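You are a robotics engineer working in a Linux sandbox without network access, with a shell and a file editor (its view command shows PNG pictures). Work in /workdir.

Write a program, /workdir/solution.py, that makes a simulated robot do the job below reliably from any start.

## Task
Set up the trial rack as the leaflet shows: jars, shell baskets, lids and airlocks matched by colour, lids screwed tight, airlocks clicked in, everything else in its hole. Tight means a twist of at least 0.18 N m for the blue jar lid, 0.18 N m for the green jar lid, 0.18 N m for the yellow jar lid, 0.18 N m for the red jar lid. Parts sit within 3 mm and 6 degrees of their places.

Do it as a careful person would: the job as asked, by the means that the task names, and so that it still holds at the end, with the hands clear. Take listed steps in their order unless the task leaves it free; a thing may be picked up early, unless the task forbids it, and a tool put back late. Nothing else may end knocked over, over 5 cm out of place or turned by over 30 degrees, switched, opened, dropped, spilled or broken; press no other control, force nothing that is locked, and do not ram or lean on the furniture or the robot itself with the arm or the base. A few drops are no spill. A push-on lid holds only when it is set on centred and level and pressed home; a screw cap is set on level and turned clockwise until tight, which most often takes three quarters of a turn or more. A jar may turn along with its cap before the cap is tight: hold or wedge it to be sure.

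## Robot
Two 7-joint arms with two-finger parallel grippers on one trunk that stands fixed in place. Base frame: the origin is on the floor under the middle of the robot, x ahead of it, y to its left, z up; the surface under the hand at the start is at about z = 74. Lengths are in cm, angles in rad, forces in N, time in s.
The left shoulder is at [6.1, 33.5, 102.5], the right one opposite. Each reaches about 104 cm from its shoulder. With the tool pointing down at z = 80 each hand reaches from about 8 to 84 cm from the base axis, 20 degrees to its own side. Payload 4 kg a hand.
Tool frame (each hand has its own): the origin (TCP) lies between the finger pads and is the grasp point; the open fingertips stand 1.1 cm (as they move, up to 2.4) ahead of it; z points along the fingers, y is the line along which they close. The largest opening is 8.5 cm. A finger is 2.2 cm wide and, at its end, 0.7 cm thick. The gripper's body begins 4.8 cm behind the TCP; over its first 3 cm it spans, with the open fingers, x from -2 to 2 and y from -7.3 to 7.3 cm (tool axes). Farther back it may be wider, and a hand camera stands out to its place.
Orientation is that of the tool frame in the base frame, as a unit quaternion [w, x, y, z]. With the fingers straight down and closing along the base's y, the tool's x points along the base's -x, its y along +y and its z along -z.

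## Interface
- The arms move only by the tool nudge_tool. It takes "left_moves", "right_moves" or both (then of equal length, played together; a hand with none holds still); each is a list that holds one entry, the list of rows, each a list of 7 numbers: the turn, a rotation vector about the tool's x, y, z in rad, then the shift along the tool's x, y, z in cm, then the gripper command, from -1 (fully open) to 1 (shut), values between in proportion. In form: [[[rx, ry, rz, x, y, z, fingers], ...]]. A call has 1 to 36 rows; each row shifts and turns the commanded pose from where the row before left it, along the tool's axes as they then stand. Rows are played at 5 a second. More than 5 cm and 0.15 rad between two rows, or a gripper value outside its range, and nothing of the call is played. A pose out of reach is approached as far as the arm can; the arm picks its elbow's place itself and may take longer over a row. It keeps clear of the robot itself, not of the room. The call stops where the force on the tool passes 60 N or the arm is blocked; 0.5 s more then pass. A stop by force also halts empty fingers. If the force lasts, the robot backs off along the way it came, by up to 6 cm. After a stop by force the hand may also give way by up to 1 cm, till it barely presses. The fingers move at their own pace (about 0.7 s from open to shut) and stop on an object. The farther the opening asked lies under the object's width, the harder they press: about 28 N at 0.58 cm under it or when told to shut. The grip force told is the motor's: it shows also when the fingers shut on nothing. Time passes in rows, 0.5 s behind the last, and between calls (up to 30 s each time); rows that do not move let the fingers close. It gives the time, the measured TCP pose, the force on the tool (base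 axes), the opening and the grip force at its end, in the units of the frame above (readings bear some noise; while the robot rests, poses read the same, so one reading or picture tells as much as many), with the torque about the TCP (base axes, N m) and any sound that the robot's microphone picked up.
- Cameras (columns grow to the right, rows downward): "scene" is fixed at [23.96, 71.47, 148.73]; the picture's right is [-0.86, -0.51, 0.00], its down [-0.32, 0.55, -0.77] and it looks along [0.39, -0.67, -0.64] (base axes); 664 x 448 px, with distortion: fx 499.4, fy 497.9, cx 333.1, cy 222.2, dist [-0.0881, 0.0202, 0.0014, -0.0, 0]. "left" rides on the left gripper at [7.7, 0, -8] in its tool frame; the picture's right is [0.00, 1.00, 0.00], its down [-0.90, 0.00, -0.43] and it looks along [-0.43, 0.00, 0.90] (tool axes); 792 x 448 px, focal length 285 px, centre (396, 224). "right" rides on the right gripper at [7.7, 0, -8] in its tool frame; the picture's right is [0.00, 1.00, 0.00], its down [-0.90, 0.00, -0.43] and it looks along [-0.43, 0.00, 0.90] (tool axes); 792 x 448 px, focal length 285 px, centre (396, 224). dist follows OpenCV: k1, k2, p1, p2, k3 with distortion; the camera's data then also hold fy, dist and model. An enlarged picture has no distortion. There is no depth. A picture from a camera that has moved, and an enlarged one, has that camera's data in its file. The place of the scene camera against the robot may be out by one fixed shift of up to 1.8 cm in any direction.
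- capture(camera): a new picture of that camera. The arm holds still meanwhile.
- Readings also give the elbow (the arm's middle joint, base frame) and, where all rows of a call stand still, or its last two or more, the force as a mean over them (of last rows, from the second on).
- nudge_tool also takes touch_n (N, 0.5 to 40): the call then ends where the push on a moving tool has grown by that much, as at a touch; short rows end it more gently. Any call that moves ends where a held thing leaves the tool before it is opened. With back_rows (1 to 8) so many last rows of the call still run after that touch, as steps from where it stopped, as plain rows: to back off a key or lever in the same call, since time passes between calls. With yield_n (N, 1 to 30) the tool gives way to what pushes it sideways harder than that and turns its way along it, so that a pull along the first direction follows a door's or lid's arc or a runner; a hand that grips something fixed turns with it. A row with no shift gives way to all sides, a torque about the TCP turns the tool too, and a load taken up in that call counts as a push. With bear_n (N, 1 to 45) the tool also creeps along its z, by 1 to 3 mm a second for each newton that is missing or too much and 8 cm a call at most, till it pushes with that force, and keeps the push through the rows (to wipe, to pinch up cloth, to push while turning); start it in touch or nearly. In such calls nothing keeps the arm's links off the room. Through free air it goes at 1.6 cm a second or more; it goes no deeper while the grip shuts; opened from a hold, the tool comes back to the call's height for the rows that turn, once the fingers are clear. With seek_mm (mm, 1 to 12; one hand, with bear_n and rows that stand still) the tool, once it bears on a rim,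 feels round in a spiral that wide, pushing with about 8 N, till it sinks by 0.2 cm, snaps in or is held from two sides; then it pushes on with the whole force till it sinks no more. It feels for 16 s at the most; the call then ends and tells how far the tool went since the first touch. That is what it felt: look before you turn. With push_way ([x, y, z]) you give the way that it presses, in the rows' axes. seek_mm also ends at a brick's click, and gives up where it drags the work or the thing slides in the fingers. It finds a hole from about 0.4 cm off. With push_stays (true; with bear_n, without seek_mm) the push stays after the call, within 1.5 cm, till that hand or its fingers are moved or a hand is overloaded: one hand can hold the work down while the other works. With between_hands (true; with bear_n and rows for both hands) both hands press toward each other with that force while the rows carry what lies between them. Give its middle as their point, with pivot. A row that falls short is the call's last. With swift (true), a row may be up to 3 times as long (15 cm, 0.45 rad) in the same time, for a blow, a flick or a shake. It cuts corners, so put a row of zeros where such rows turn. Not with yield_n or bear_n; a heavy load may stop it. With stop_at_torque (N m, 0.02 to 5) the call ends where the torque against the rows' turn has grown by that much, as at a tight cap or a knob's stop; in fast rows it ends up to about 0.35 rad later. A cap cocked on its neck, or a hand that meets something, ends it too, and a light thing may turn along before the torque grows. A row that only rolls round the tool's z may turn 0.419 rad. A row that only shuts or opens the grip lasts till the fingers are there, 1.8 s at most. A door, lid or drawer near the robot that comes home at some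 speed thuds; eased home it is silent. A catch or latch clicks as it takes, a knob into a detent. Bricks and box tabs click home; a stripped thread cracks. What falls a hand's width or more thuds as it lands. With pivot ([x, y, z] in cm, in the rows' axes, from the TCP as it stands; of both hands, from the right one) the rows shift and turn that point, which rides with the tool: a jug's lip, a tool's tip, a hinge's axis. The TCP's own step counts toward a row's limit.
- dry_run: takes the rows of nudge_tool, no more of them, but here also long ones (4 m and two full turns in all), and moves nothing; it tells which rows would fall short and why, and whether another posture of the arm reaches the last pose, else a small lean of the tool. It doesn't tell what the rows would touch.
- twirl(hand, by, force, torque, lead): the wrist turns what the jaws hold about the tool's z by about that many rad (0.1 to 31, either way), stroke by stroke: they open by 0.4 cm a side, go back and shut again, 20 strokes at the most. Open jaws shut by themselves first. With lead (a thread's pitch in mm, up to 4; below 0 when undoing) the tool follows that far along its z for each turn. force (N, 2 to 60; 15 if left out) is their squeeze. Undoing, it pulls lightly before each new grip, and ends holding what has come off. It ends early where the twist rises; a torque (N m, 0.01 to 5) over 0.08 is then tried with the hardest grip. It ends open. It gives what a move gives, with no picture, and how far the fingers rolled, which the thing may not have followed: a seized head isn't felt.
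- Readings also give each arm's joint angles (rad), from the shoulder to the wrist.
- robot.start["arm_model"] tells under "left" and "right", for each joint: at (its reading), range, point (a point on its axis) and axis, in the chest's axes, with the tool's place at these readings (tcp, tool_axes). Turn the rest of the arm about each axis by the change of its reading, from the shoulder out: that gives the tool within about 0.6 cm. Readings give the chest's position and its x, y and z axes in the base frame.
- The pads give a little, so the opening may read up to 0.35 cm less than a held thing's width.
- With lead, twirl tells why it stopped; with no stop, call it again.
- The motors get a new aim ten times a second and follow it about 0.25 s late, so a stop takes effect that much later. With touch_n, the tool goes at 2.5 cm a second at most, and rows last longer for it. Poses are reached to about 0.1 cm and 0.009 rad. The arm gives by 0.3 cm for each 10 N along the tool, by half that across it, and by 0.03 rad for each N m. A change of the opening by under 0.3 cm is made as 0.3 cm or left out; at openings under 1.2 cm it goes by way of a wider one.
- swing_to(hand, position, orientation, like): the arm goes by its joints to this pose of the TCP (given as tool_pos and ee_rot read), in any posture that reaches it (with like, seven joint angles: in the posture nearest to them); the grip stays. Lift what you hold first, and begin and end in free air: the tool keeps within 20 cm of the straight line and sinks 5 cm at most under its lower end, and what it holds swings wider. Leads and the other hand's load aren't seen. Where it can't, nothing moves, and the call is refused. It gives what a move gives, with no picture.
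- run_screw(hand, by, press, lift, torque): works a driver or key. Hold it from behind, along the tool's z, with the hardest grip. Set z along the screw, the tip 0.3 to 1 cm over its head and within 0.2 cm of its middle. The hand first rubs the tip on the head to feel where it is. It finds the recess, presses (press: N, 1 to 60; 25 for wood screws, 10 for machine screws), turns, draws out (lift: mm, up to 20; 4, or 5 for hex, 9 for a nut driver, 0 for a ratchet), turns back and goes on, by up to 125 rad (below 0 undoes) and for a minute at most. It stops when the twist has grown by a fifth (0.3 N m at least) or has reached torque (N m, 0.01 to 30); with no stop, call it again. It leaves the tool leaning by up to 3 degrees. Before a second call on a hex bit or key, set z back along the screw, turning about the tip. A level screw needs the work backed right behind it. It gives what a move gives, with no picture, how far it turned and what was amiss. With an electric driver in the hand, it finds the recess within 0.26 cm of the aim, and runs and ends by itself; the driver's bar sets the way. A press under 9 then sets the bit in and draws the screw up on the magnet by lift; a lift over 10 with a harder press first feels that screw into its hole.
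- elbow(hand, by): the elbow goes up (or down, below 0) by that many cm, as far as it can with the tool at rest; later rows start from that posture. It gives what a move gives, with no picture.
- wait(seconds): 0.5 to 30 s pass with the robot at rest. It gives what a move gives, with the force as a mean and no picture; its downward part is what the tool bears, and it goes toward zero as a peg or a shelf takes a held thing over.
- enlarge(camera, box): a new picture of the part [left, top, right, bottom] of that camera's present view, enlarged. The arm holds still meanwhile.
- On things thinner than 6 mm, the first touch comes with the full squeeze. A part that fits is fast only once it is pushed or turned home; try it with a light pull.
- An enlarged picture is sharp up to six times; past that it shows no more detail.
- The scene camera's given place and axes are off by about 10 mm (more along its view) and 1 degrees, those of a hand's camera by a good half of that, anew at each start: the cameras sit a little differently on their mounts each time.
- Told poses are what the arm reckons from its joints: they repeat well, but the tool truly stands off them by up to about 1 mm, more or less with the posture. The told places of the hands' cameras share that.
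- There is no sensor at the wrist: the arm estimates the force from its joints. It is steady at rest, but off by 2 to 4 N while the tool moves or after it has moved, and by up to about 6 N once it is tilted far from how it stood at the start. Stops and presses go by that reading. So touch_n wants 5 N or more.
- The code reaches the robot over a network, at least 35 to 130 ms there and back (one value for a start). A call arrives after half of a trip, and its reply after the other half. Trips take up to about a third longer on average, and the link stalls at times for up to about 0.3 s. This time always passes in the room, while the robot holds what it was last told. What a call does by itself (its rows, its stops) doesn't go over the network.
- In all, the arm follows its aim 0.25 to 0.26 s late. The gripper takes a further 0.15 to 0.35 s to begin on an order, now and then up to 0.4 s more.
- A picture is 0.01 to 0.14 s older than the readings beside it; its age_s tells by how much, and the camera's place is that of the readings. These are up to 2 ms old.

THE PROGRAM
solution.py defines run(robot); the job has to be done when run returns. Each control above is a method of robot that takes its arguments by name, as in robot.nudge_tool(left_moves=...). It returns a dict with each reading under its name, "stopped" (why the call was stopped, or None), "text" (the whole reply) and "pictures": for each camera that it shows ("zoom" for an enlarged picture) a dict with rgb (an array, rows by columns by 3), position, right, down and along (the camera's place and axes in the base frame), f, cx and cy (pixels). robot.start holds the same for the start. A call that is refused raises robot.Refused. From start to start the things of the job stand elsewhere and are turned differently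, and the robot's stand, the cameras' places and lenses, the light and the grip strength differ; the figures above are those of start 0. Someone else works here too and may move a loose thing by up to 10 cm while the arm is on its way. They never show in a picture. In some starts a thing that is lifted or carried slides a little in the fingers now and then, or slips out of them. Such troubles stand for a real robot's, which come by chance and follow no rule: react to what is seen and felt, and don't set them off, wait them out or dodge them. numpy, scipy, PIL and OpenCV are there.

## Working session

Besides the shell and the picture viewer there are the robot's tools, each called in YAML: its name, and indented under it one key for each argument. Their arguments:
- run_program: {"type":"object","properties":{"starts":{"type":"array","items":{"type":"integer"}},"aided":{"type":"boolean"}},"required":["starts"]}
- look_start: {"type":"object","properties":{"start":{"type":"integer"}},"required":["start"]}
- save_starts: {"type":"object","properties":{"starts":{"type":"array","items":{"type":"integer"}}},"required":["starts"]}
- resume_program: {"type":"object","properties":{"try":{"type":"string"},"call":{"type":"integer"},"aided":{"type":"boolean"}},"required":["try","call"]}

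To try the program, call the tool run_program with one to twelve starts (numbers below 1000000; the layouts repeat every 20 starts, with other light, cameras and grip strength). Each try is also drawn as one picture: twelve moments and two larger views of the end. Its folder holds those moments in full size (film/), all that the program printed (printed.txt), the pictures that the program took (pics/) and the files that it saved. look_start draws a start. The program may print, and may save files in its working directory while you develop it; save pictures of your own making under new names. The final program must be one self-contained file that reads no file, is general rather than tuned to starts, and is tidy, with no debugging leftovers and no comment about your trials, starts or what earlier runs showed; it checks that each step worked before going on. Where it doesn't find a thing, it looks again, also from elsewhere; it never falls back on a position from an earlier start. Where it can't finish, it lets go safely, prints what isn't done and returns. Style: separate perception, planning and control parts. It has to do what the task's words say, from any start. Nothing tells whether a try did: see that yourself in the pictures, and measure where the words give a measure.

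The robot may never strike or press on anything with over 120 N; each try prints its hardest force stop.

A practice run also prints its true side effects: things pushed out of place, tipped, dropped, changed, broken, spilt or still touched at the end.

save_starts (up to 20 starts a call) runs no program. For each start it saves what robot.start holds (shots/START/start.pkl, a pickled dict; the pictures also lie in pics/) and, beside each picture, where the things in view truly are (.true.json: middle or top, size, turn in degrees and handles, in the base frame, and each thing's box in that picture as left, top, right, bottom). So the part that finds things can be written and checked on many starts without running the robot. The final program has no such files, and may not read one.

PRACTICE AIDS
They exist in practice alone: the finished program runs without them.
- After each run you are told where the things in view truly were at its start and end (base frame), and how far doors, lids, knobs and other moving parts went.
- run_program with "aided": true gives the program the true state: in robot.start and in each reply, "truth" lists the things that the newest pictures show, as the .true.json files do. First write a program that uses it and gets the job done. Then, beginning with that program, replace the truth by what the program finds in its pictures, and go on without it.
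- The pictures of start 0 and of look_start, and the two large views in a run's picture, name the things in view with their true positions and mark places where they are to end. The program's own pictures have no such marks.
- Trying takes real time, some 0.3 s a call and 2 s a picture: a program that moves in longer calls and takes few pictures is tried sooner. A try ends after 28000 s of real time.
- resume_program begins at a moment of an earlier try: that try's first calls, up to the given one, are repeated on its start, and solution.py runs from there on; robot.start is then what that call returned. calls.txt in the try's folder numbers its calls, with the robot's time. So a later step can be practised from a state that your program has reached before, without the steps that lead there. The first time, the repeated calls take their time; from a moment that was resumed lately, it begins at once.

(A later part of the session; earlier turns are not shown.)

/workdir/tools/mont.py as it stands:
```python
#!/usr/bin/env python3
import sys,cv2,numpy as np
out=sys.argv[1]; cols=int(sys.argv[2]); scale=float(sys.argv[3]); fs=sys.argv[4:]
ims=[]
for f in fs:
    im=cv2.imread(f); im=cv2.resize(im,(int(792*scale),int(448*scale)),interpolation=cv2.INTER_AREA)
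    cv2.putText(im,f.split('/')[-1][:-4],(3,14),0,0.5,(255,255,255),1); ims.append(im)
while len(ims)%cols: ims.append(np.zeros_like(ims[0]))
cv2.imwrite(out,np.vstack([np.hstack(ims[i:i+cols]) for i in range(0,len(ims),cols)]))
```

View /workdir/runs/011_start0/film.png

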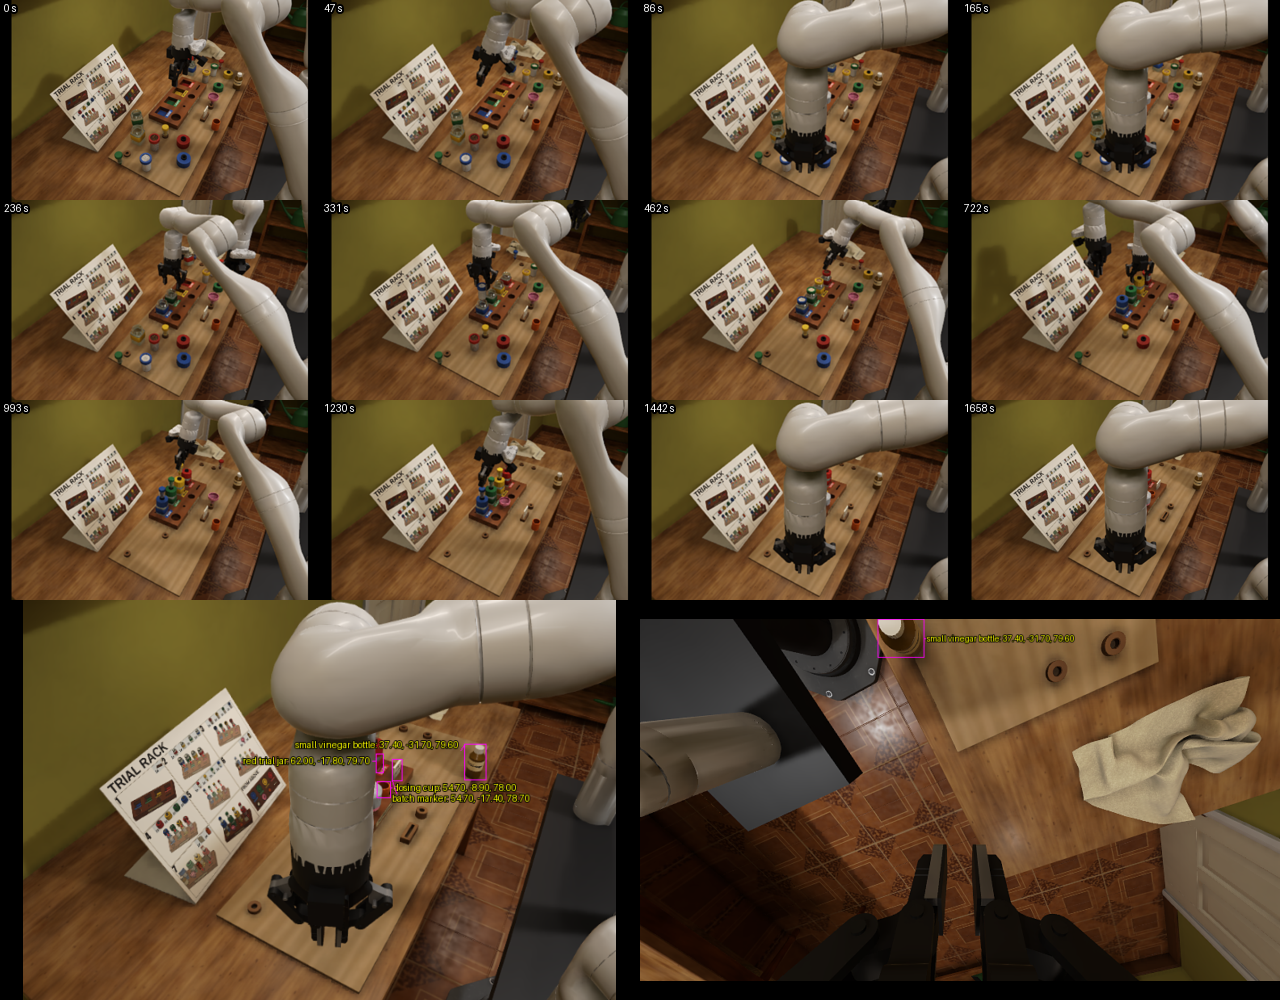

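```bash
cd /workdir && cut -c1-230 runs/011_start0/dev.txt | sed -n '150,400p' | grep -v anchor | grep -v swing_to | grep -v "touch_n': 8" | head -120
```

```text
[261 707s]   took 5.37
[265 715s]   held 2 sup 0.78 in tool [ 0.    0.01  0.05  0.01  0.53 -0.  ] yellow lid [61.63 -9.04 88.92] tilt0.8 yaw-60 truth[61.7 -9.  88.9] tilt0 yaw-163.0
[267 721s]   call nudge_tool right {'touch_n': 6.0} [62.0, -9.23, 86.2] F [-3.2, -1.2, 2.7] T [0.39, -0.51, 0.25] o 5.37 ['stopped in row 16 (right hand): the force on the tool changed by as much as was asked; the commanded pose n
[267 721s]   push 6.0 gap -0.01
[271 723s]   refit 2 sup 0.77 n209 share 0.96 [-0.02  0.05 -0.08 -0.15 -0.33 -0.03] yellow lid [61.9  -9.16 84.96] tilt0.3 yaw-60 truth[62.  -9.2 85. ] tilt0 yaw-163.0 over -0.08
[275 738s]   refit 1 sup 0.84 n115 share 0.99 [-0.03 -0.07  0.01 -0.01 -0.01 -0.02] yellow lid [61.87 -9.23 84.98] tilt0.4 yaw-60 truth[62.  -9.2 85. ] tilt0 yaw-163.0 over -0.07
[277 787s]   call twirl right {'hand': 'right', 'by': 12, 'force': 15, 'torque': 0.27, 'lead': 3.0} [61.94, -9.26, 85.67] F [-2.2, -0.9, 1.5] T [0.34, -0.43, 0.22] o 6.75 ['fingers rolled: 9.128', 'strokes: 5', 'stopped: the twist
[280 789s]   refit 1 sup 0.96 n113 share 0.94 [ 0.09 -0.02 -0.26 -0.32 -0.01 -0.  ] yellow lid [61.96 -9.25 84.41] tilt0.6 yaw-60 truth[62.  -9.3 84.4] tilt0 yaw17.0 over -0.63
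[280 789s] SCREWED yellow lid True True
[283 798s] MOVE 1.5s ('red lid [45.87 18.   76.77] tilt0.0 yaw161', 'left', 'cost 0.6 tilt 10', 2.0, 7.0, 'seat')
[285 804s]   refit 1 sup 0.83 n103 share 1.00 [-0.05  0.03 -0.01 -0.05 -0.03 -0.02] red lid [45.82 18.03 76.76] tilt0.1 yaw161 over inf
[287 810s]   took 5.37
[291 819s]   held 2 sup 0.87 in tool [ 0.05  0.02 -0.08  0.41  0.65  0.11] red lid [ 61.67 -17.85  89.09] tilt1.1 yaw165
[293 824s]   call nudge_tool left {'touch_n': 6.0} [61.83, -17.64, 85.96] F [-0.9, 0.7, 1.4] T [-0.03, -0.16, 0.11] o 5.37 ['stopped in row 16 (left hand): the force on the tool changed by as much as was asked; the commanded pose 
[293 824s]   push 6.0 gap -0.11
[297 827s]   refit 2 sup 0.81 n197 share 0.98 [-0.01  0.01 -0.13 -0.16 -0.83  0.03] red lid [ 61.87 -17.79  84.92] tilt0.8 yaw165 over -0.13
[301 844s]   refit 1 sup 0.69 n113 share 0.97 [-0.   -0.09  0.03 -0.02  0.03 -0.39] red lid [ 61.87 -17.88  84.94] tilt0.8 yaw165 over -0.10
[303 891s]   call twirl right {'hand': 'right', 'by': 12, 'force': 15, 'torque': 0.27, 'lead': 3.0} [61.94, -17.85, 85.73] F [-2.7, 0.5, 0.9] T [-0.05, -0.4, 0.31] o 6.69 ['fingers rolled: 9.18', 'strokes: 5', 'stopped: the twist 
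[306 894s]   refit 1 sup 0.95 n114 share 0.97 [ 0.05  0.15 -0.28 -0.61  0.35 -0.03] red lid [ 61.92 -17.73  84.41] tilt0.9 yaw165 over -0.63
[306 894s] SCREWED red lid True True
[309 903s] MOVE 0.5s ('blue airlock [ 70.09 -49.97  77.13] tilt0.0 yaw-32', 'right', 'cost 0.3 tilt 10', 5.4, 4.6, 'seat')
[311 908s]   refit 1 sup 0.82 n41 share 0.97 [-0.08  0.06 -0.01  0.   -0.   -0.  ] blue airlock [ 70.01 -49.91  77.12] tilt0.0 yaw-32 truth[ 70.1 -49.9  77.1] tilt0 yaw175.0 over inf
[313 913s]   took 2.93
[317 922s]   held 2 sup 0.78 in tool [ 0.08 -0.05  0.11  0.29  0.13  0.13] blue airlock [61.78  7.94 91.18] tilt0.4 yaw-30 truth[61.9  8.  91.2] tilt0 yaw177.0
[319 926s]   call nudge_tool right {'touch_n': 6.0} [61.86, 7.45, 91.79] F [-1.8, -1.3, 4.7] T [0.15, -0.57, 0.37] o 2.93 ['stopped in row 13 (right hand): the force on the tool changed by as much as was asked; the commanded pose 
[319 926s]   push 6.0 gap 0.09
[320 928s]   call nudge_tool right {'touch_n': 25} [61.92, 7.56, 91.65] F [-3.2, -2.8, 18.5] T [0.11, -0.39, 0.35] o 2.93 ['heard: snap']
[320 928s]   push 25 gap -0.05
[324 931s]   refit 2 sup 0.80 n67 share 0.92 [ 0.04 -0.05 -0.05 -0.55  0.06  0.01] blue airlock [61.9   7.7  88.33] tilt0.6 yaw-30 truth[62.   7.7 88.4] tilt0 yaw177.0 over -0.05
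[326 940s] MOVE 0.1s ('green airlock [62.63 38.79 77.98] tilt0.0 yaw-124 truth[62.8 38.8 78. ] tilt0 yaw-149.0', 'left', 'cost 0.0 tilt 0', 5.4, 4.6, 'seat')
[328 944s]   refit 1 sup 0.90 n46 share 0.90 [-0.01  0.04 -0.01 -0.    0.   -0.  ] green airlock [62.63 38.83 77.97] tilt0.0 yaw-124 truth[62.8 38.8 78. ] tilt0 yaw-149.0 over inf
[330 949s]   took 2.93
[334 958s]   held 2 sup 0.84 in tool [ 0.    0.04  0.01  0.13  0.12 -0.  ] green airlock [61.71 -0.63 91.53] tilt0.8 yaw-120 truth[61.8 -0.7 91.6] tilt2 yaw-146.0
[336 962s]   call nudge_tool left {'touch_n': 6.0} [61.98, -0.7, 91.69] F [-0.4, 2.1, 1.3] T [-0.25, -0.19, 0.05] o 2.93 ['stopped in row 13 (left hand): the force on the tool changed by as much as was asked; the commanded pose no
[336 962s]   push 6.0 gap 0.05
[337 964s]   call nudge_tool left {'touch_n': 25} [62.02, -0.85, 91.51] F [-2.5, 5.0, 17.5] T [-0.24, -0.17, 0.12] o 2.93 ['heard: snap']
[337 964s]   push 25 gap -0.13
[341 967s]   refit 2 sup 0.86 n74 share 0.92 [ 0.03 -0.04 -0.04 -0.9  -0.3   0.01] green airlock [61.92 -0.76 88.35] tilt1.0 yaw-120 truth[62.  -0.7 88.4] tilt0 yaw-146.0 over -0.04
[345 979s] MOVE 0.5s ('yellow airlock [54.36 17.97 77.97] tilt0.0 yaw89', 'left', 'cost 0.2 tilt 10', 5.4, 4.6, 'seat')
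[347 984s]   refit 1 sup 0.85 n42 share 0.97 [0.03 0.03 0.   0.   0.   0.  ] yellow airlock [54.4  18.   77.97] tilt0.0 yaw89 over inf
[349 989s]   took 2.97
[353 998s]   held 2 sup 0.84 in tool [ 0.   -0.   -0.04 -0.06 -0.2  -0.02] yellow airlock [61.9  -9.2  91.37] tilt0.3 yaw90
[355 1002s]   call nudge_tool left {'touch_n': 6.0} [61.86, -9.24, 91.65] F [-0.4, 2.4, 0.8] T [-0.32, -0.18, 0.0] o 2.97 ['stopped in row 12 (left hand): the force on the tool changed by as much as was asked; the commanded pose n
[355 1002s]   push 6.0 gap 0.07
[356 1004s]   call nudge_tool left {'touch_n': 25} [61.91, -9.33, 91.56] F [-1.4, 4.3, 16.7] T [-0.32, -0.07, -0.02] o 2.97 []
[356 1004s]   push 25 gap -0.02
[360 1007s]   refit 2 sup 0.78 n70 share 0.98 [-0.02 -0.04  0.04  0.93 -0.03 -0.02] yellow airlock [61.93 -9.29 88.44] tilt0.9 yaw90 over 0.04
[362 1017s] MOVE 0.2s ('red airlock [ 51.45 -45.57  78.04] tilt0.0 yaw-162', 'right', 'cost 0.0 tilt 0', 5.4, 4.6, 'seat')
[364 1022s]   refit 1 sup 0.92 n46 share 1.00 [ 0.    0.15  0.   -0.   -0.   -0.  ] red airlock [ 51.45 -45.42  78.04] tilt0.0 yaw-162 over inf
[366 1027s]   took 2.93
[370 1035s]   held 2 sup 0.81 in tool [ 0.    0.01 -0.   -0.41 -0.02 -0.  ] red airlock [ 61.98 -17.73  91.32] tilt0.6 yaw-165
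[372 1040s]   call nudge_tool right {'touch_n': 6.0} [61.89, -17.71, 91.8] F [-1.4, -1.2, 2.5] T [0.02, -0.38, 0.06] o 2.93 ['stopped in row 13 (right hand): the force on the tool changed by as much as was asked; the commanded pos
[372 1040s]   push 6.0 gap 0.16
[373 1042s]   call nudge_tool right {'touch_n': 25} [62.02, -17.76, 91.62] F [-7.1, -2.1, 21.0] T [-0.15, -0.53, 0.03] o 2.93 ['heard: snap']
[373 1042s]   push 25 gap -0.02
[377 1044s]   refit 2 sup 0.94 n78 share 0.96 [ 0.02  0.06  0.02  0.99 -0.73 -0.  ] red airlock [ 61.94 -17.67  88.42] tilt1.2 yaw-165 over 0.02
[379 1054s] MOVE 0.2s ('funnel [ 44.08 -11.64  77.79] tilt0.0 yaw167 truth[ 44.2 -11.6  77.8] tilt0 yaw-45.0', 'right', 'cost 0.1 tilt 0', 5.25, 6.8, 'seat')
[381 1059s]   refit 1 sup 0.96 n111 share 1.00 [ 0.11 -0.03  0.   -0.01  0.    0.01] funnel [ 44.19 -11.67  77.8 ] tilt0.0 yaw167 truth[ 44.2 -11.6  77.8] tilt0 yaw-45.0 over inf
[383 1064s]   took 5.19
[387 1070s]   held 2 sup 0.89 in tool [-0.01 -0.08  0.03  0.47 -0.45  0.  ] funnel [54.4  -0.61 82.86] tilt0.7 yaw165 truth[54.5 -0.5 82.8] tilt0 yaw-47.0
[389 1076s]   call nudge_tool right {'touch_n': 6.0} [54.51, -0.52, 82.35] F [-2.1, -0.6, 2.1] T [0.03, -0.32, 0.5] o 5.19 ['stopped in row 16 (right hand): the force on the tool changed by as much as was asked; the commanded pose
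[389 1076s]   push 6.0 gap 0.02
[393 1078s]   refit 2 sup 0.94 n177 share 0.99 [ 0.01 -0.02  0.05 -0.1  -0.32 -0.03] funnel [54.48 -0.53 78.85] tilt0.3 yaw165 truth[54.5 -0.4 78.8] tilt0 yaw-47.0 over 0.05
[395 1087s] MOVE 0.2s ('bottle [ 37.31 -31.74  79.74] tilt0.0 yaw-146 truth[ 37.4 -31.7  79.6] tilt0 yaw88.0', 'right', 'cost 0.1 tilt 0', 5.2, 5.8, 'seat')
[397 1090s]   refit 1 sup 0.96 n175 share 0.47 [-0.02  0.08  0.01  0.01 -0.05  0.  ] bottle None truth[ 37.4 -31.7  79.6] tilt0 yaw88.0 over inf
[397 1090s] MISHAP the bottle is not where it was
[430 1148s] update 4s 12 missing [] found ['bottle [ 37.3  -31.74  79.72] tilt0.0 yaw-120 truth[ 37.4 -31.7  79.6] tilt0 yaw88.0']
[430 1148s] MOVE 0.2s ('bottle [ 37.3  -31.74  79.72] tilt0.0 yaw-120 truth[ 37.4 -31.7  79.6] tilt0 yaw88.0', 'right', 'cost 0.1 tilt 0', 5.2, 5.8, 'seat')
[432 1156s]   refit 1 sup 0.96 n174 share 0.44 [-0.    0.07  0.   -0.03 -0.05 -0.01] bottle None truth[ 37.4 -31.7  79.6] tilt0 yaw88.0 over inf
[432 1156s] MISHAP the bottle is not where it was
[461 1208s] update 4s 12 missing [] found ['bottle [ 37.3  -31.74  79.73] tilt0.0 yaw-29 truth[ 37.4 -31.7  79.6] tilt0 yaw88.0']
[461 1208s] MOVE 0.2s ('bottle [ 37.3  -31.74  79.73] tilt0.0 yaw-29 truth[ 37.4 -31.7  79.6] tilt0 yaw88.0', 'right', 'cost 0.1 tilt 0', 5.2, 5.8, 'seat')
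[463 1216s]   refit 1 sup 0.94 n174 share 0.45 [ 0.    0.07  0.01  0.01 -0.06 -0.  ] bottle None truth[ 37.4 -31.7  79.6] tilt0 yaw88.0 over inf
[463 1216s] MISHAP the bottle is not where it was
[496 1276s] update 3s 12 missing [] found ['bottle [ 37.31 -31.75  79.73] tilt0.0 yaw171 truth[ 37.4 -31.7  79.6] tilt0 yaw88.0']
[496 1276s] MOVE 0.2s ('bottle [ 37.31 -31.75  79.73] tilt0.0 yaw171 truth[ 37.4 -31.7  79.6] tilt0 yaw88.0', 'right', 'cost 0.1 tilt 0', 5.2, 5.8, 'seat')
[498 1282s]   refit 1 sup 0.93 n174 share 0.44 [-0.01  0.07  0.01  0.02 -0.07 -0.  ] bottle None truth[ 37.4 -31.7  79.6] tilt0 yaw88.0 over inf
[498 1282s] MISHAP the bottle is not where it was
[527 1334s] update 4s 12 missing [] found ['bottle [ 37.3  -31.75  79.74] tilt0.0 yaw164 truth[ 37.4 -31.7  79.6] tilt0 yaw88.0']
[527 1334s] MOVE 0.1s ('bottle [ 37.3  -31.75  79.74] tilt0.0 yaw164 truth[ 37.4 -31.7  79.6] tilt0 yaw88.0', 'right', 'cost 0.1 tilt 0', 5.2, 5.8, 'seat')
[529 1342s]   refit 1 sup 0.93 n175 share 0.54 [ 0.01  0.08  0.01 -0.02 -0.09 -0.  ] bottle None truth[ 37.4 -31.7  79.6] tilt0 yaw88.0 over inf
[529 1342s] MISHAP the bottle is not where it was
[560 1397s] update 4s 12 missing [] found ['bottle [ 37.3  -31.74  79.72] tilt0.0 yaw148 truth[ 37.4 -31.7  79.6] tilt0 yaw88.0']
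[560 1397s] MOVE 0.1s ('bottle [ 37.3  -31.74  79.72] tilt0.0 yaw148 truth[ 37.4 -31.7  79.6] tilt0 yaw88.0', 'right', 'cost 0.1 tilt 0', 5.2, 5.8, 'seat')
[562 1405s]   refit 1 sup 0.93 n175 share 0.47 [ 0.03  0.09  0.01 -0.01 -0.09  0.  ] bottle None truth[ 37.4 -31.7  79.6] tilt0 yaw88.0 over inf
[562 1405s] MISHAP the bottle is not where it was
[593 1460s] update 3s 12 missing [] found ['bottle [ 37.3  -31.74  79.72] tilt0.0 yaw142 truth[ 37.4 -31.7  79.6] tilt0 yaw88.0']
[593 1460s] MOVE 0.1s ('bottle [ 37.3  -31.74  79.72] tilt0.0 yaw142 truth[ 37.4 -31.7  79.6] tilt0 yaw88.0', 'right', 'cost 0.1 tilt 0', 5.2, 5.8, 'seat')
[595 1466s]   refit 1 sup 0.95 n175 share 0.43 [-0.01  0.05  0.01 -0.   -0.08 -0.  ] bottle None truth[ 37.4 -31.7  79.6] tilt0 yaw88.0 over inf
[595 1466s] MISHAP the bottle is not where it was
[626 1522s] update 3s 12 missing [] found ['bottle [ 37.3  -31.74  79.72] tilt0.0 yaw-120 truth[ 37.4 -31.7  79.6] tilt0 yaw88.0']
[626 1522s] MOVE 0.1s ('marker [43.86 -1.   77.87] tilt0.0 yaw0 truth[44.  -1.  77.9] tilt0 yaw-90.0', 'left', 'cost 0.2 tilt 10', 4.8, 6.1, 'seat')
[628 1530s]   refit 1 sup 0.66 n90 share 0.91 [ 0.08  0.07 -0.04 -0.04 -0.   -1.11] marker [43.94 -0.93 77.83] tilt0.0 yaw-1 truth[44.  -1.  77.9] tilt0 yaw-90.0 over inf
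[630 1535s]   took 4.51
[634 1543s]   held 2 sup 0.73 in tool [-0.02  0.06  0.1   0.25  0.44 -0.7 ] marker [ 54.55 -17.47  82.77] tilt0.4 yaw1 truth[ 54.4 -17.6  83. ] tilt1 yaw-89.0
[636 1547s]   call nudge_tool left {'touch_n': 6.0} [54.34, -17.52, 83.56] F [-1.5, 1.6, 1.7] T [-0.28, -0.26, 0.06] o 4.51 ['stopped in row 11 (left hand): the force on the tool changed by as much as was asked; the commanded pose
[636 1547s]   push 6.0 gap 2.01
[639 1548s]   held 2 sup 0.89 in tool [ 0.02 -0.02  0.05  0.12 -0.58 -0.67] marker [ 54.41 -17.53  82.85] tilt0.8 yaw0 truth[ 54.3 -17.6  83.1] tilt1 yaw-90.0
[641 1552s]   call nudge_tool left {'touch_n': 6.0} [54.36, -17.58, 83.56] F [-0.7, 1.5, 1.1] T [-0.3, -0.11, 0.09] o 4.51 ['stopped in row 11 (left hand): the force on the tool changed by as much as was asked; the commanded pose 
[641 1552s]   push 6.0 gap 1.95
[642 1562s]   call nudge_tool left {'bear_n': 9.0, 'seek_mm': 4} [54.6, -17.36, 81.25] F [-1.1, 2.6, 1.0] T [-0.54, -0.24, 0.09] o 4.51 ['the left tool went since the first touch: [0.25, 0.23, -2.29]', 'stopped in row 2 (left hand
[643 1563s]   call nudge_tool left {'touch_n': 6.0} [54.6, -17.36, 81.25] F [-1.9, 3.9, 4.7] T [-0.48, -0.21, 0.07] o 4.51 []
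[643 1563s]   push 6.0 gap -0.36
[647 1566s]   refit 2 sup 0.86 n177 share 0.94 [ 0.07  0.18 -0.24  0.19  0.44 -0.21] marker [ 54.57 -17.33  78.46] tilt0.5 yaw-0 truth[ 54.7 -17.4  78.7] tilt0 yaw-90.0 over -0.24
[649 1576s] MOVE 0.2s ('cup [37.25  2.88 77.21] tilt0.0 yaw-35 truth[37.4  2.9 77.2] tilt0 yaw126.0', 'left', 'cost 0.0 tilt 0', 3.8, 5.0, 'seat')
[651 1582s]   refit 1 sup 0.93 n127 share 0.80 [-0.03  0.03  0.02  0.02 -0.01  0.  ] cup [37.22  2.91 77.23] tilt0.0 yaw-35 truth[37.4  2.9 77.2] tilt0 yaw126.0 over inf
[653 1586s]   took 3.32
[657 1593s]   held 2 sup 0.83 in tool [ 0.02  0.01  0.01 -0.11  0.32  0.  ] cup [54.44 -9.05 82.17] tilt0.6 yaw-30 truth[54.6 -9.  82.1] tilt1 yaw132.0
[659 1599s]   call nudge_tool left {'touch_n': 6.0} [54.59, -8.97, 80.87] F [-1.3, 1.8, 0.6] T [-0.27, -0.19, 0.01] o 3.32 ['stopped in row 17 (left hand): the force on the tool changed by as much as was asked; the commanded pose 
[659 1599s]   push 6.0 gap 0.06
[663 1601s]   refit 2 sup 0.88 n185 share 0.86 [ 0.07  0.04  0.04 -0.66 -0.28  0.01] cup [54.55 -8.97 78.02] tilt0.7 yaw-30 truth[54.7 -8.9 78. ] tilt0 yaw132.0 over 0.04
[693 1658s] update 3s 12 missing [] found []
[693 1658s] END cpu 92
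```

```bash
cd /workdir && cut -c1-250 runs/011_start4/dev.txt | grep -E "green jar|MISHAP|update|LOST|bottle|END" | head -60
```

```text
[36 76s] update 15s 12 missing [] found []
[54 130s] MOVE 0.1s ('green jar [58.01 28.02 78.89] tilt0.0 yaw-180 truth[58.  28.  78.9] tilt0 yaw-90.0', 'left', 'cost 0.4 tilt 0', 5.2, 6.6, 'seat')
[56 134s]   refit 1 sup 0.82 n30 share 0.75 [ 0.01 -0.   -0.   -0.    0.01 -0.15] green jar [58.02 28.02 78.88] tilt0.0 yaw-180 truth[58.  28.  78.9] tilt0 yaw-90.0 over inf
[62 147s]   held 2 sup 0.96 in tool [ 0.05 -0.01  0.16 -0.23 -0.11 -0.06] green jar [57.14  9.23 83.67] tilt0.3 yaw-180 truth[57.1  9.2 83.7] tilt0 yaw-90.0
[68 154s]   refit 2 sup 0.91 n74 share 0.81 [ 0.05 -0.04 -0.08 -0.27 -0.11 -0.2 ] green jar [57.08  9.22 79.64] tilt0.3 yaw180 truth[57.   9.2 79.7] tilt0 yaw-90.0 over -0.08
[219 539s]   LOST ['green jar truth[57.   9.2 79.7] tilt0 yaw-90.0']
[219 539s] MISHAP the green jar is not where it was
[250 593s] update 5s 12 missing ['green jar'] found []
[278 652s] update 6s 24 missing ['green jar'] found []
[278 652s] MISHAP the green jar is not to be seen
[309 709s] update 6s 12 missing ['green jar'] found []
[337 768s] update 7s 24 missing ['green jar'] found []
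[337 768s] MISHAP the green jar is not to be seen
[368 826s] update 5s 12 missing ['green jar'] found []
[396 885s] update 6s 24 missing ['green jar'] found []
[547 1348s] MOVE 0.1s ('bottle [ 32.24 -21.74  79.72] tilt0.0 yaw-95 truth[ 32.2 -21.7  79.6] tilt0 yaw165.0', 'right', 'cost 0.2 tilt 0', 5.2, 5.8, 'seat')
[549 1352s]   refit 1 sup 0.92 n163 share 0.51 [ 0.03  0.04  0.02  0.   -0.1  -0.01] bottle None truth[ 32.2 -21.7  79.6] tilt0 yaw165.0 over inf
[549 1352s] MISHAP the bottle is not where it was
[580 1406s] update 5s 12 missing ['green jar'] found ['bottle [ 32.26 -21.76  79.72] tilt0.0 yaw-67 truth[ 32.2 -21.7  79.6] tilt0 yaw165.0']
[610 1469s] update 5s 24 missing ['green jar'] found []
[610 1469s] MOVE 0.1s ('bottle [ 32.26 -21.76  79.72] tilt0.0 yaw-67 truth[ 32.2 -21.7  79.6] tilt0 yaw165.0', 'right', 'cost 0.2 tilt 0', 5.2, 5.8, 'seat')
[612 1479s]   refit 1 sup 0.93 n164 share 0.53 [ 0.03  0.04  0.02  0.   -0.11 -0.01] bottle None truth[ 32.2 -21.7  79.6] tilt0 yaw165.0 over inf
[612 1479s] MISHAP the bottle is not where it was
[643 1532s] update 6s 12 missing ['green jar'] found ['bottle [ 32.27 -21.75  79.72] tilt0.0 yaw-145 truth[ 32.2 -21.7  79.6] tilt0 yaw165.0']
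[673 1595s] update 7s 24 missing ['green jar'] found []
[673 1595s] MOVE 0.2s ('bottle [ 32.27 -21.75  79.72] tilt0.0 yaw-145 truth[ 32.2 -21.7  79.6] tilt0 yaw165.0', 'right', 'cost 0.2 tilt 0', 5.2, 5.8, 'seat')
[675 1607s]   refit 1 sup 0.92 n162 share 0.53 [ 0.01  0.02  0.02  0.01 -0.1  -0.  ] bottle None truth[ 32.2 -21.7  79.6] tilt0 yaw165.0 over inf
[675 1607s] MISHAP the bottle is not where it was
[706 1660s] update 6s 12 missing ['green jar'] found ['bottle [ 32.28 -21.75  79.72] tilt0.0 yaw-119 truth[ 32.2 -21.7  79.6] tilt0 yaw165.0']
[734 1720s] update 6s 24 missing ['green jar'] found []
[734 1720s] MOVE 0.2s ('bottle [ 32.28 -21.75  79.72] tilt0.0 yaw-119 truth[ 32.2 -21.7  79.6] tilt0 yaw165.0', 'right', 'cost 0.2 tilt 0', 5.2, 5.8, 'seat')
[736 1731s]   refit 1 sup 0.92 n163 share 0.54 [-0.    0.04  0.02  0.04 -0.1   0.01] bottle None truth[ 32.2 -21.7  79.6] tilt0 yaw165.0 over inf
[736 1731s] MISHAP the bottle is not where it was
[767 1784s] update 5s 12 missing ['green jar'] found ['bottle [ 32.27 -21.75  79.74] tilt0.0 yaw-159 truth[ 32.2 -21.7  79.6] tilt0 yaw165.0']
[797 1846s] update 6s 24 missing ['green jar'] found []
[797 1846s] MOVE 0.2s ('bottle [ 32.27 -21.75  79.74] tilt0.0 yaw-159 truth[ 32.2 -21.7  79.6] tilt0 yaw165.0', 'right', 'cost 0.2 tilt 0', 5.2, 5.8, 'seat')
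[799 1856s]   refit 1 sup 0.95 n165 share 0.51 [ 0.01  0.04  0.02  0.01 -0.11 -0.02] bottle None truth[ 32.2 -21.7  79.6] tilt0 yaw165.0 over inf
[799 1856s] MISHAP the bottle is not where it was
[830 1910s] update 4s 12 missing ['green jar'] found ['bottle [ 32.25 -21.76  79.72] tilt0.0 yaw-118 truth[ 32.2 -21.7  79.6] tilt0 yaw165.0']
[858 1968s] update 7s 24 missing ['green jar'] found []
[858 1968s] MOVE 0.2s ('bottle [ 32.25 -21.76  79.72] tilt0.0 yaw-118 truth[ 32.2 -21.7  79.6] tilt0 yaw165.0', 'right', 'cost 0.2 tilt 0', 5.2, 5.8, 'seat')
[860 1979s]   refit 1 sup 0.94 n166 share 0.54 [ 0.03  0.05  0.02  0.03 -0.08  0.  ] bottle None truth[ 32.2 -21.7  79.6] tilt0 yaw165.0 over inf
[860 1979s] MISHAP the bottle is not where it was
[891 2032s] update 5s 12 missing ['green jar'] found ['bottle [ 32.28 -21.75  79.72] tilt0.0 yaw-127 truth[ 32.2 -21.7  79.6] tilt0 yaw165.0']
[921 2094s] update 5s 24 missing ['green jar'] found []
[921 2094s] MOVE 0.2s ('bottle [ 32.28 -21.75  79.72] tilt0.0 yaw-127 truth[ 32.2 -21.7  79.6] tilt0 yaw165.0', 'right', 'cost 0.2 tilt 0', 5.2, 5.8, 'seat')
[923 2104s]   refit 1 sup 0.93 n163 share 0.57 [ 0.    0.05  0.01  0.01 -0.11  0.  ] bottle None truth[ 32.2 -21.7  79.6] tilt0 yaw165.0 over inf
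[923 2104s] MISHAP the bottle is not where it was
[954 2158s] update 6s 12 missing ['green jar'] found ['bottle [ 32.27 -21.77  79.71] tilt0.0 yaw-171 truth[ 32.2 -21.7  79.6] tilt0 yaw165.0']
[984 2221s] update 6s 24 missing ['green jar'] found []
[1053 2351s] update 5s 12 missing ['green jar'] found []
[1079 2406s] update 6s 24 missing ['green jar'] found []
[1079 2406s] END cpu 196
```

```bash
cd /workdir && grep -c snap runs/011_start4/dev.txt; grep "touch_n': 25" runs/011_start4/dev.txt | cut -c1-200; grep -A3 "took 4.5" runs/011_start4/dev.txt | cut -c1-200; grep -E "push|seek" runs/011_start4/dev.txt | cut -c1-100 | tr '\n' ';' | sed 's/\[[0-9]* [0-9]*s\] *//g'; python3 tools/mont.py /tmp/m.png 2 1 runs/011_start0/pics/075_right.png runs/011_start0/pics/397_right.png runs/011_start0/pics/080_right.png runs/011_start0/pics/081_zoom.png runs/011_start0/pics/633_left.png runs/011_start0/pics/634_zoom.png
```

```text
3
[470 1193s]   call nudge_tool right {'touch_n': 25} [56.93, 17.69, 91.62] F [-1.6, -2.4, 14.1] T [0.03, 0.07, 0.29] o 2.94 []
[487 1231s]   call nudge_tool left {'touch_n': 25} [57.16, 9.23, 91.6] F [-3.1, 2.1, 20.6] T [0.27, 0.19, -0.06] o 2.94 ['heard: snap']
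[506 1268s]   call nudge_tool left {'touch_n': 25} [57.09, 0.68, 91.53] F [-1.8, 3.3, 18.3] T [-0.15, 0.38, -0.23] o 2.91 ['heard: snap']
[523 1302s]   call nudge_tool right {'touch_n': 25} [57.29, -7.66, 91.59] F [-3.6, -3.7, 20.3] T [0.15, 0.13, 0.24] o 2.94 ['heard: snap']
[1004 2269s]   took 4.5
[1008 2277s]   anchor left none
[1008 2277s]   anchor right none
[1008 2277s]   held 2 sup 0.79 in tool [-0.08  0.04  0.03  0.22 -0.49  0.03] marker [49.73 -7.47 82.85] tilt0.4 yaw-0 truth[49.6 -7.6 82.9] tilt0 yaw-90.0
push 6.0 gap -0.05;push 6.0 gap -0.05;push 6.0 gap -0.04;push 6.0 gap 0.03;push 6.0 gap -0.02;push 6.0 gap 0.03;push 6.0 gap 0.03;push 6.0 gap -0.05;push 6.0 gap 0.43;push 14.0 gap -0.10;push 6.0 gap -0.06;push 6.0 gap -0.04;push 6.0 gap 0.36;push 14.0 gap -0.10;push 6.0 gap 0.70;push 25 gap 0.04;push 6.0 gap 0.05;push 25 gap -0.08;push 6.0 gap 0.03;push 25 gap -0.13;push 6.0 gap 0.11;push 25 gap -0.03;push 6.0 gap -0.01;push 6.0 gap 0.09;push 6.0 gap 2.06;push 6.0 gap 1.98;call nudge_tool left {'bear_n': 9.0, 'seek_mm': 4} [49.46, -7.58, 81.37] F [-1.1, -0.;push 6.0 gap -0.21;[ WARN:0@0.021] global loadsave.cpp:275 findDecoder imread_('runs/011_start0/pics/075_right.png'): can't open/read file: check file path/integrity
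Traceback (most recent call last):
  File "/workdir/tools/mont.py", line 6, in <module>
    im=cv2.imread(f); im=cv2.resize(im,(int(792*scale),int(448*scale)),interpolation=cv2.INTER_AREA)
                         ~~~~~~~~~~^^^^^^^^^^^^^^^^^^^^^^^^^^^^^^^^^^^^^^^^^^^^^^^^^^^^^^^^^^^^^^^^^
cv2.error: OpenCV(4.12.0) /io/opencv/modules/imgproc/src/resize.cpp:4208: error: (-215:Assertion failed) !ssize.empty() in function 'resize'
```

View /tmp/m.png

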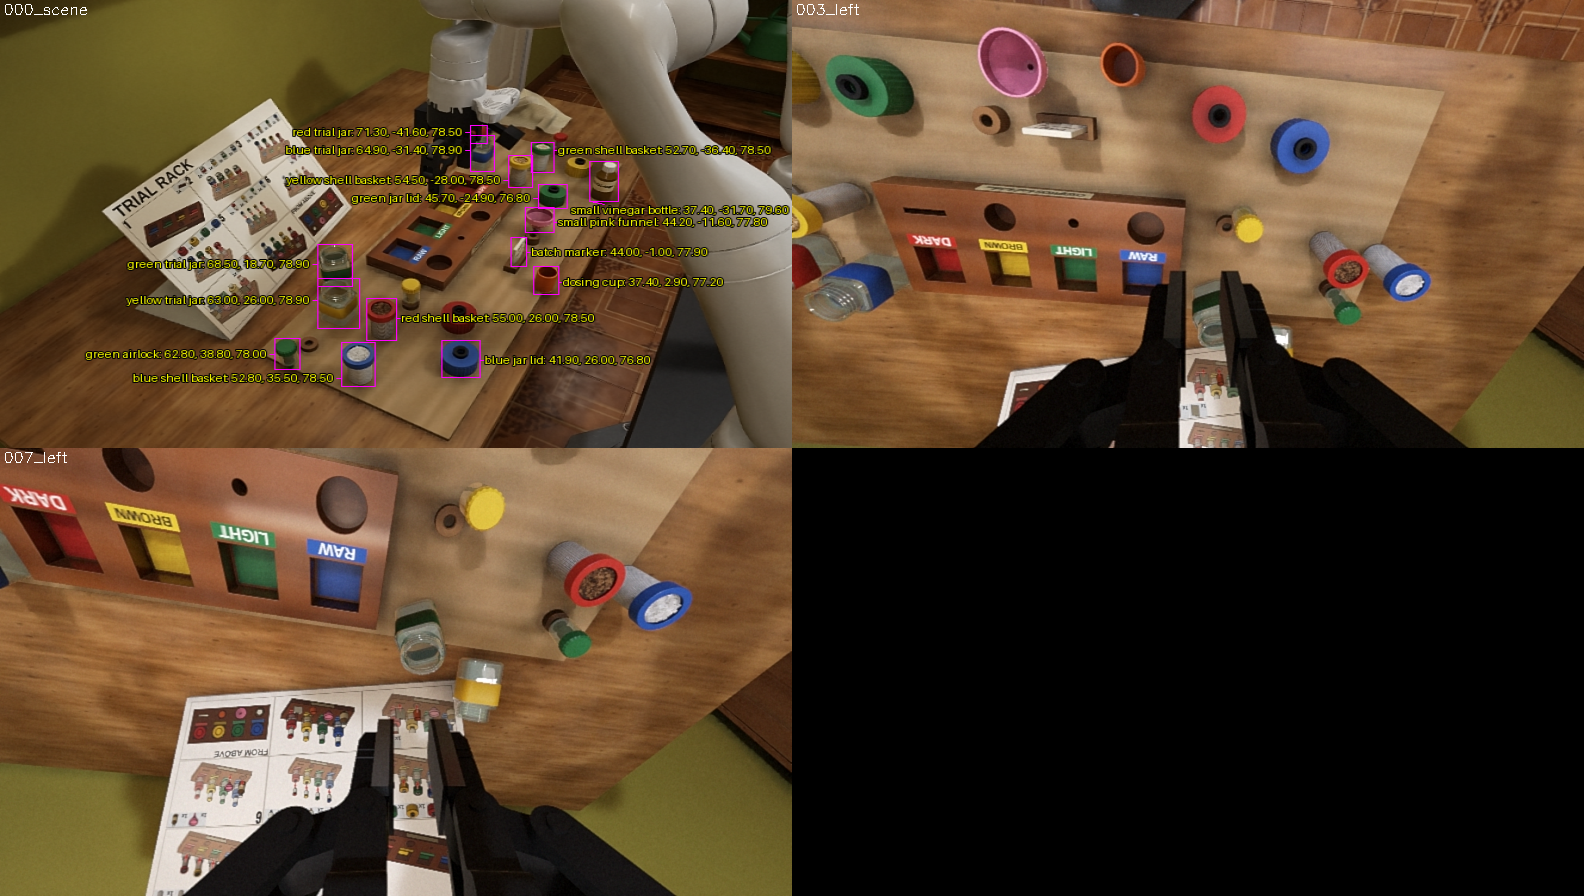

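```bash
cd /workdir && ls runs/011_start0/pics | wc -l; ls runs/011_start0/pics | grep png | tr '\n' ' ' | cut -c1-3000; ls runs/011_start0 | tr '\n' ' '; du -sh runs/011_start0; df -h /workdir | tail -1; sed -n 36,48p runs/011_start0/calls.txt
```

```text
476
000_left.png 000_right.png 000_scene.png 011_left.png 015_right.png 019_left.png 022_left.png 024_left.png 027_left.png 029_left.png 032_left.png 036_right.png 038_right.png 041_right.png 043_right.png 046_right.png 048_right.png 053_right.png 059_left.png 062_left.png 064_left.png 066_left.png 069_left.png 071_left.png 078_right.png 080_right.png 082_right.png 085_right.png 087_right.png 089_right.png 096_right.png 102_right.png 103_zoom.png 109_right.png 110_zoom.png 115_left.png 121_left.png 122_zoom.png 128_left.png 129_zoom.png 134_left.png 140_left.png 141_zoom.png 146_left.png 147_zoom.png 152_right.png 158_right.png 159_zoom.png 164_right.png 165_zoom.png 170_left.png 176_left.png 177_zoom.png 182_left.png 183_zoom.png 188_right.png 194_right.png 195_zoom.png 200_right.png 201_zoom.png 208_right.png 213_right.png 214_zoom.png 220_right.png 221_zoom.png 226_left.png 231_left.png 232_zoom.png 238_left.png 239_zoom.png 245_left.png 251_left.png 252_zoom.png 257_left.png 258_zoom.png 265_left.png 271_left.png 274_right.png 279_right.png 280_zoom.png 286_right.png 287_zoom.png 291_left.png 297_left.png 302_right.png 307_right.png 308_zoom.png 314_right.png 315_zoom.png 319_right.png 325_right.png 330_left.png 335_left.png 336_zoom.png 341_left.png 342_zoom.png 347_right.png 353_right.png 358_right.png 363_right.png 364_zoom.png 370_right.png 371_zoom.png 376_left.png 381_left.png 382_zoom.png 388_left.png 389_zoom.png 395_left.png 401_left.png 402_zoom.png 408_left.png 409_zoom.png 413_right.png 418_right.png 419_zoom.png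 425_right.png 426_zoom.png 431_right.png 436_right.png 437_zoom.png 442_right.png 443_zoom.png 447_right.png 452_left.png 454_left.png 457_left.png 459_left.png 461_left.png 463_left.png 468_right.png 470_right.png 472_right.png 474_right.png 476_right.png 478_right.png 483_right.png 489_left.png 491_left.png 493_left.png 495_left.png 497_left.png 499_left.png 502_right.png 504_right.png 506_right.png 508_right.png 510_right.png 512_right.png 515_right.png 520_left.png 523_left.png 525_left.png 527_left.png 529_left.png 531_left.png 536_right.png 538_right.png 540_right.png 542_right.png 544_right.png 546_right.png 551_right.png 556_left.png 559_left.png 561_left.png 563_left.png 565_left.png 567_left.png 570_right.png 572_right.png 574_right.png 576_right.png 578_right.png 580_right.png 583_right.png 588_left.png 590_left.png 592_left.png 594_left.png 596_left.png 599_left.png 604_right.png 606_right.png 608_right.png 610_right.png 612_right.png 614_right.png 617_right.png 624_left.png 626_left.png 628_left.png 630_left.png 632_left.png 634_left.png 638_right.png 640_right.png 642_right.png 644_right.png 646_right.png 648_right.png 651_right.png 656_left.png 658_left.png 660_left.png 662_left.png 664_left.png 666_left.png 671_right.png 673_right.png 675_right.png 677_right.png 679_right.png 682_right.png 685_left.png 690_left.png 691_zoom.png 695_left.png 696_zoom.png 703_left.png 704_zoom.png 708_left.png 713_left.png 714_z
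calls.txt dev.txt film film.png pics printed.txt solution.py state_105.pkl state_121.pkl state_137.pkl state_153.pkl state_171.pkl state_187.pkl state_205.pkl state_223.pkl state_231.pkl state_247.pkl state_257.pkl state_273.pkl state_283.pkl state_299.pkl state_309.pkl state_326.pkl state_345.pkl state_362.pkl state_379.pkl state_38.pkl state_395.pkl state_430.pkl state_461.pkl state_496.pkl state_527.pkl state_560.pkl state_593.pkl state_626.pkl state_649.pkl state_73.pkl state_89.pkl 133M	runs/011_start0
/dev/vda        252G  2.5G   79G   4% /
36 82.4 s nudge_tool
37 82.5 s capture
38 86.0 s nudge_tool
39 108.8 s nudge_tool
40 108.9 s capture
41 110.9 s nudge_tool
42 112.5 s nudge_tool
43 116.7 s nudge_tool
44 121.2 s nudge_tool
45 121.2 s capture
46 123.5 s nudge_tool
47 123.6 s capture
48 126.4 s nudge_tool
```

```bash
cd /workdir && P=runs/011_start0/pics; python3 tools/mont.py /tmp/m.png 2 1 $P/096_right.png $P/447_right.png $P/102_right.png $P/103_zoom.png $P/690_left.png $P/691_zoom.png
```

```text
(no output)
```

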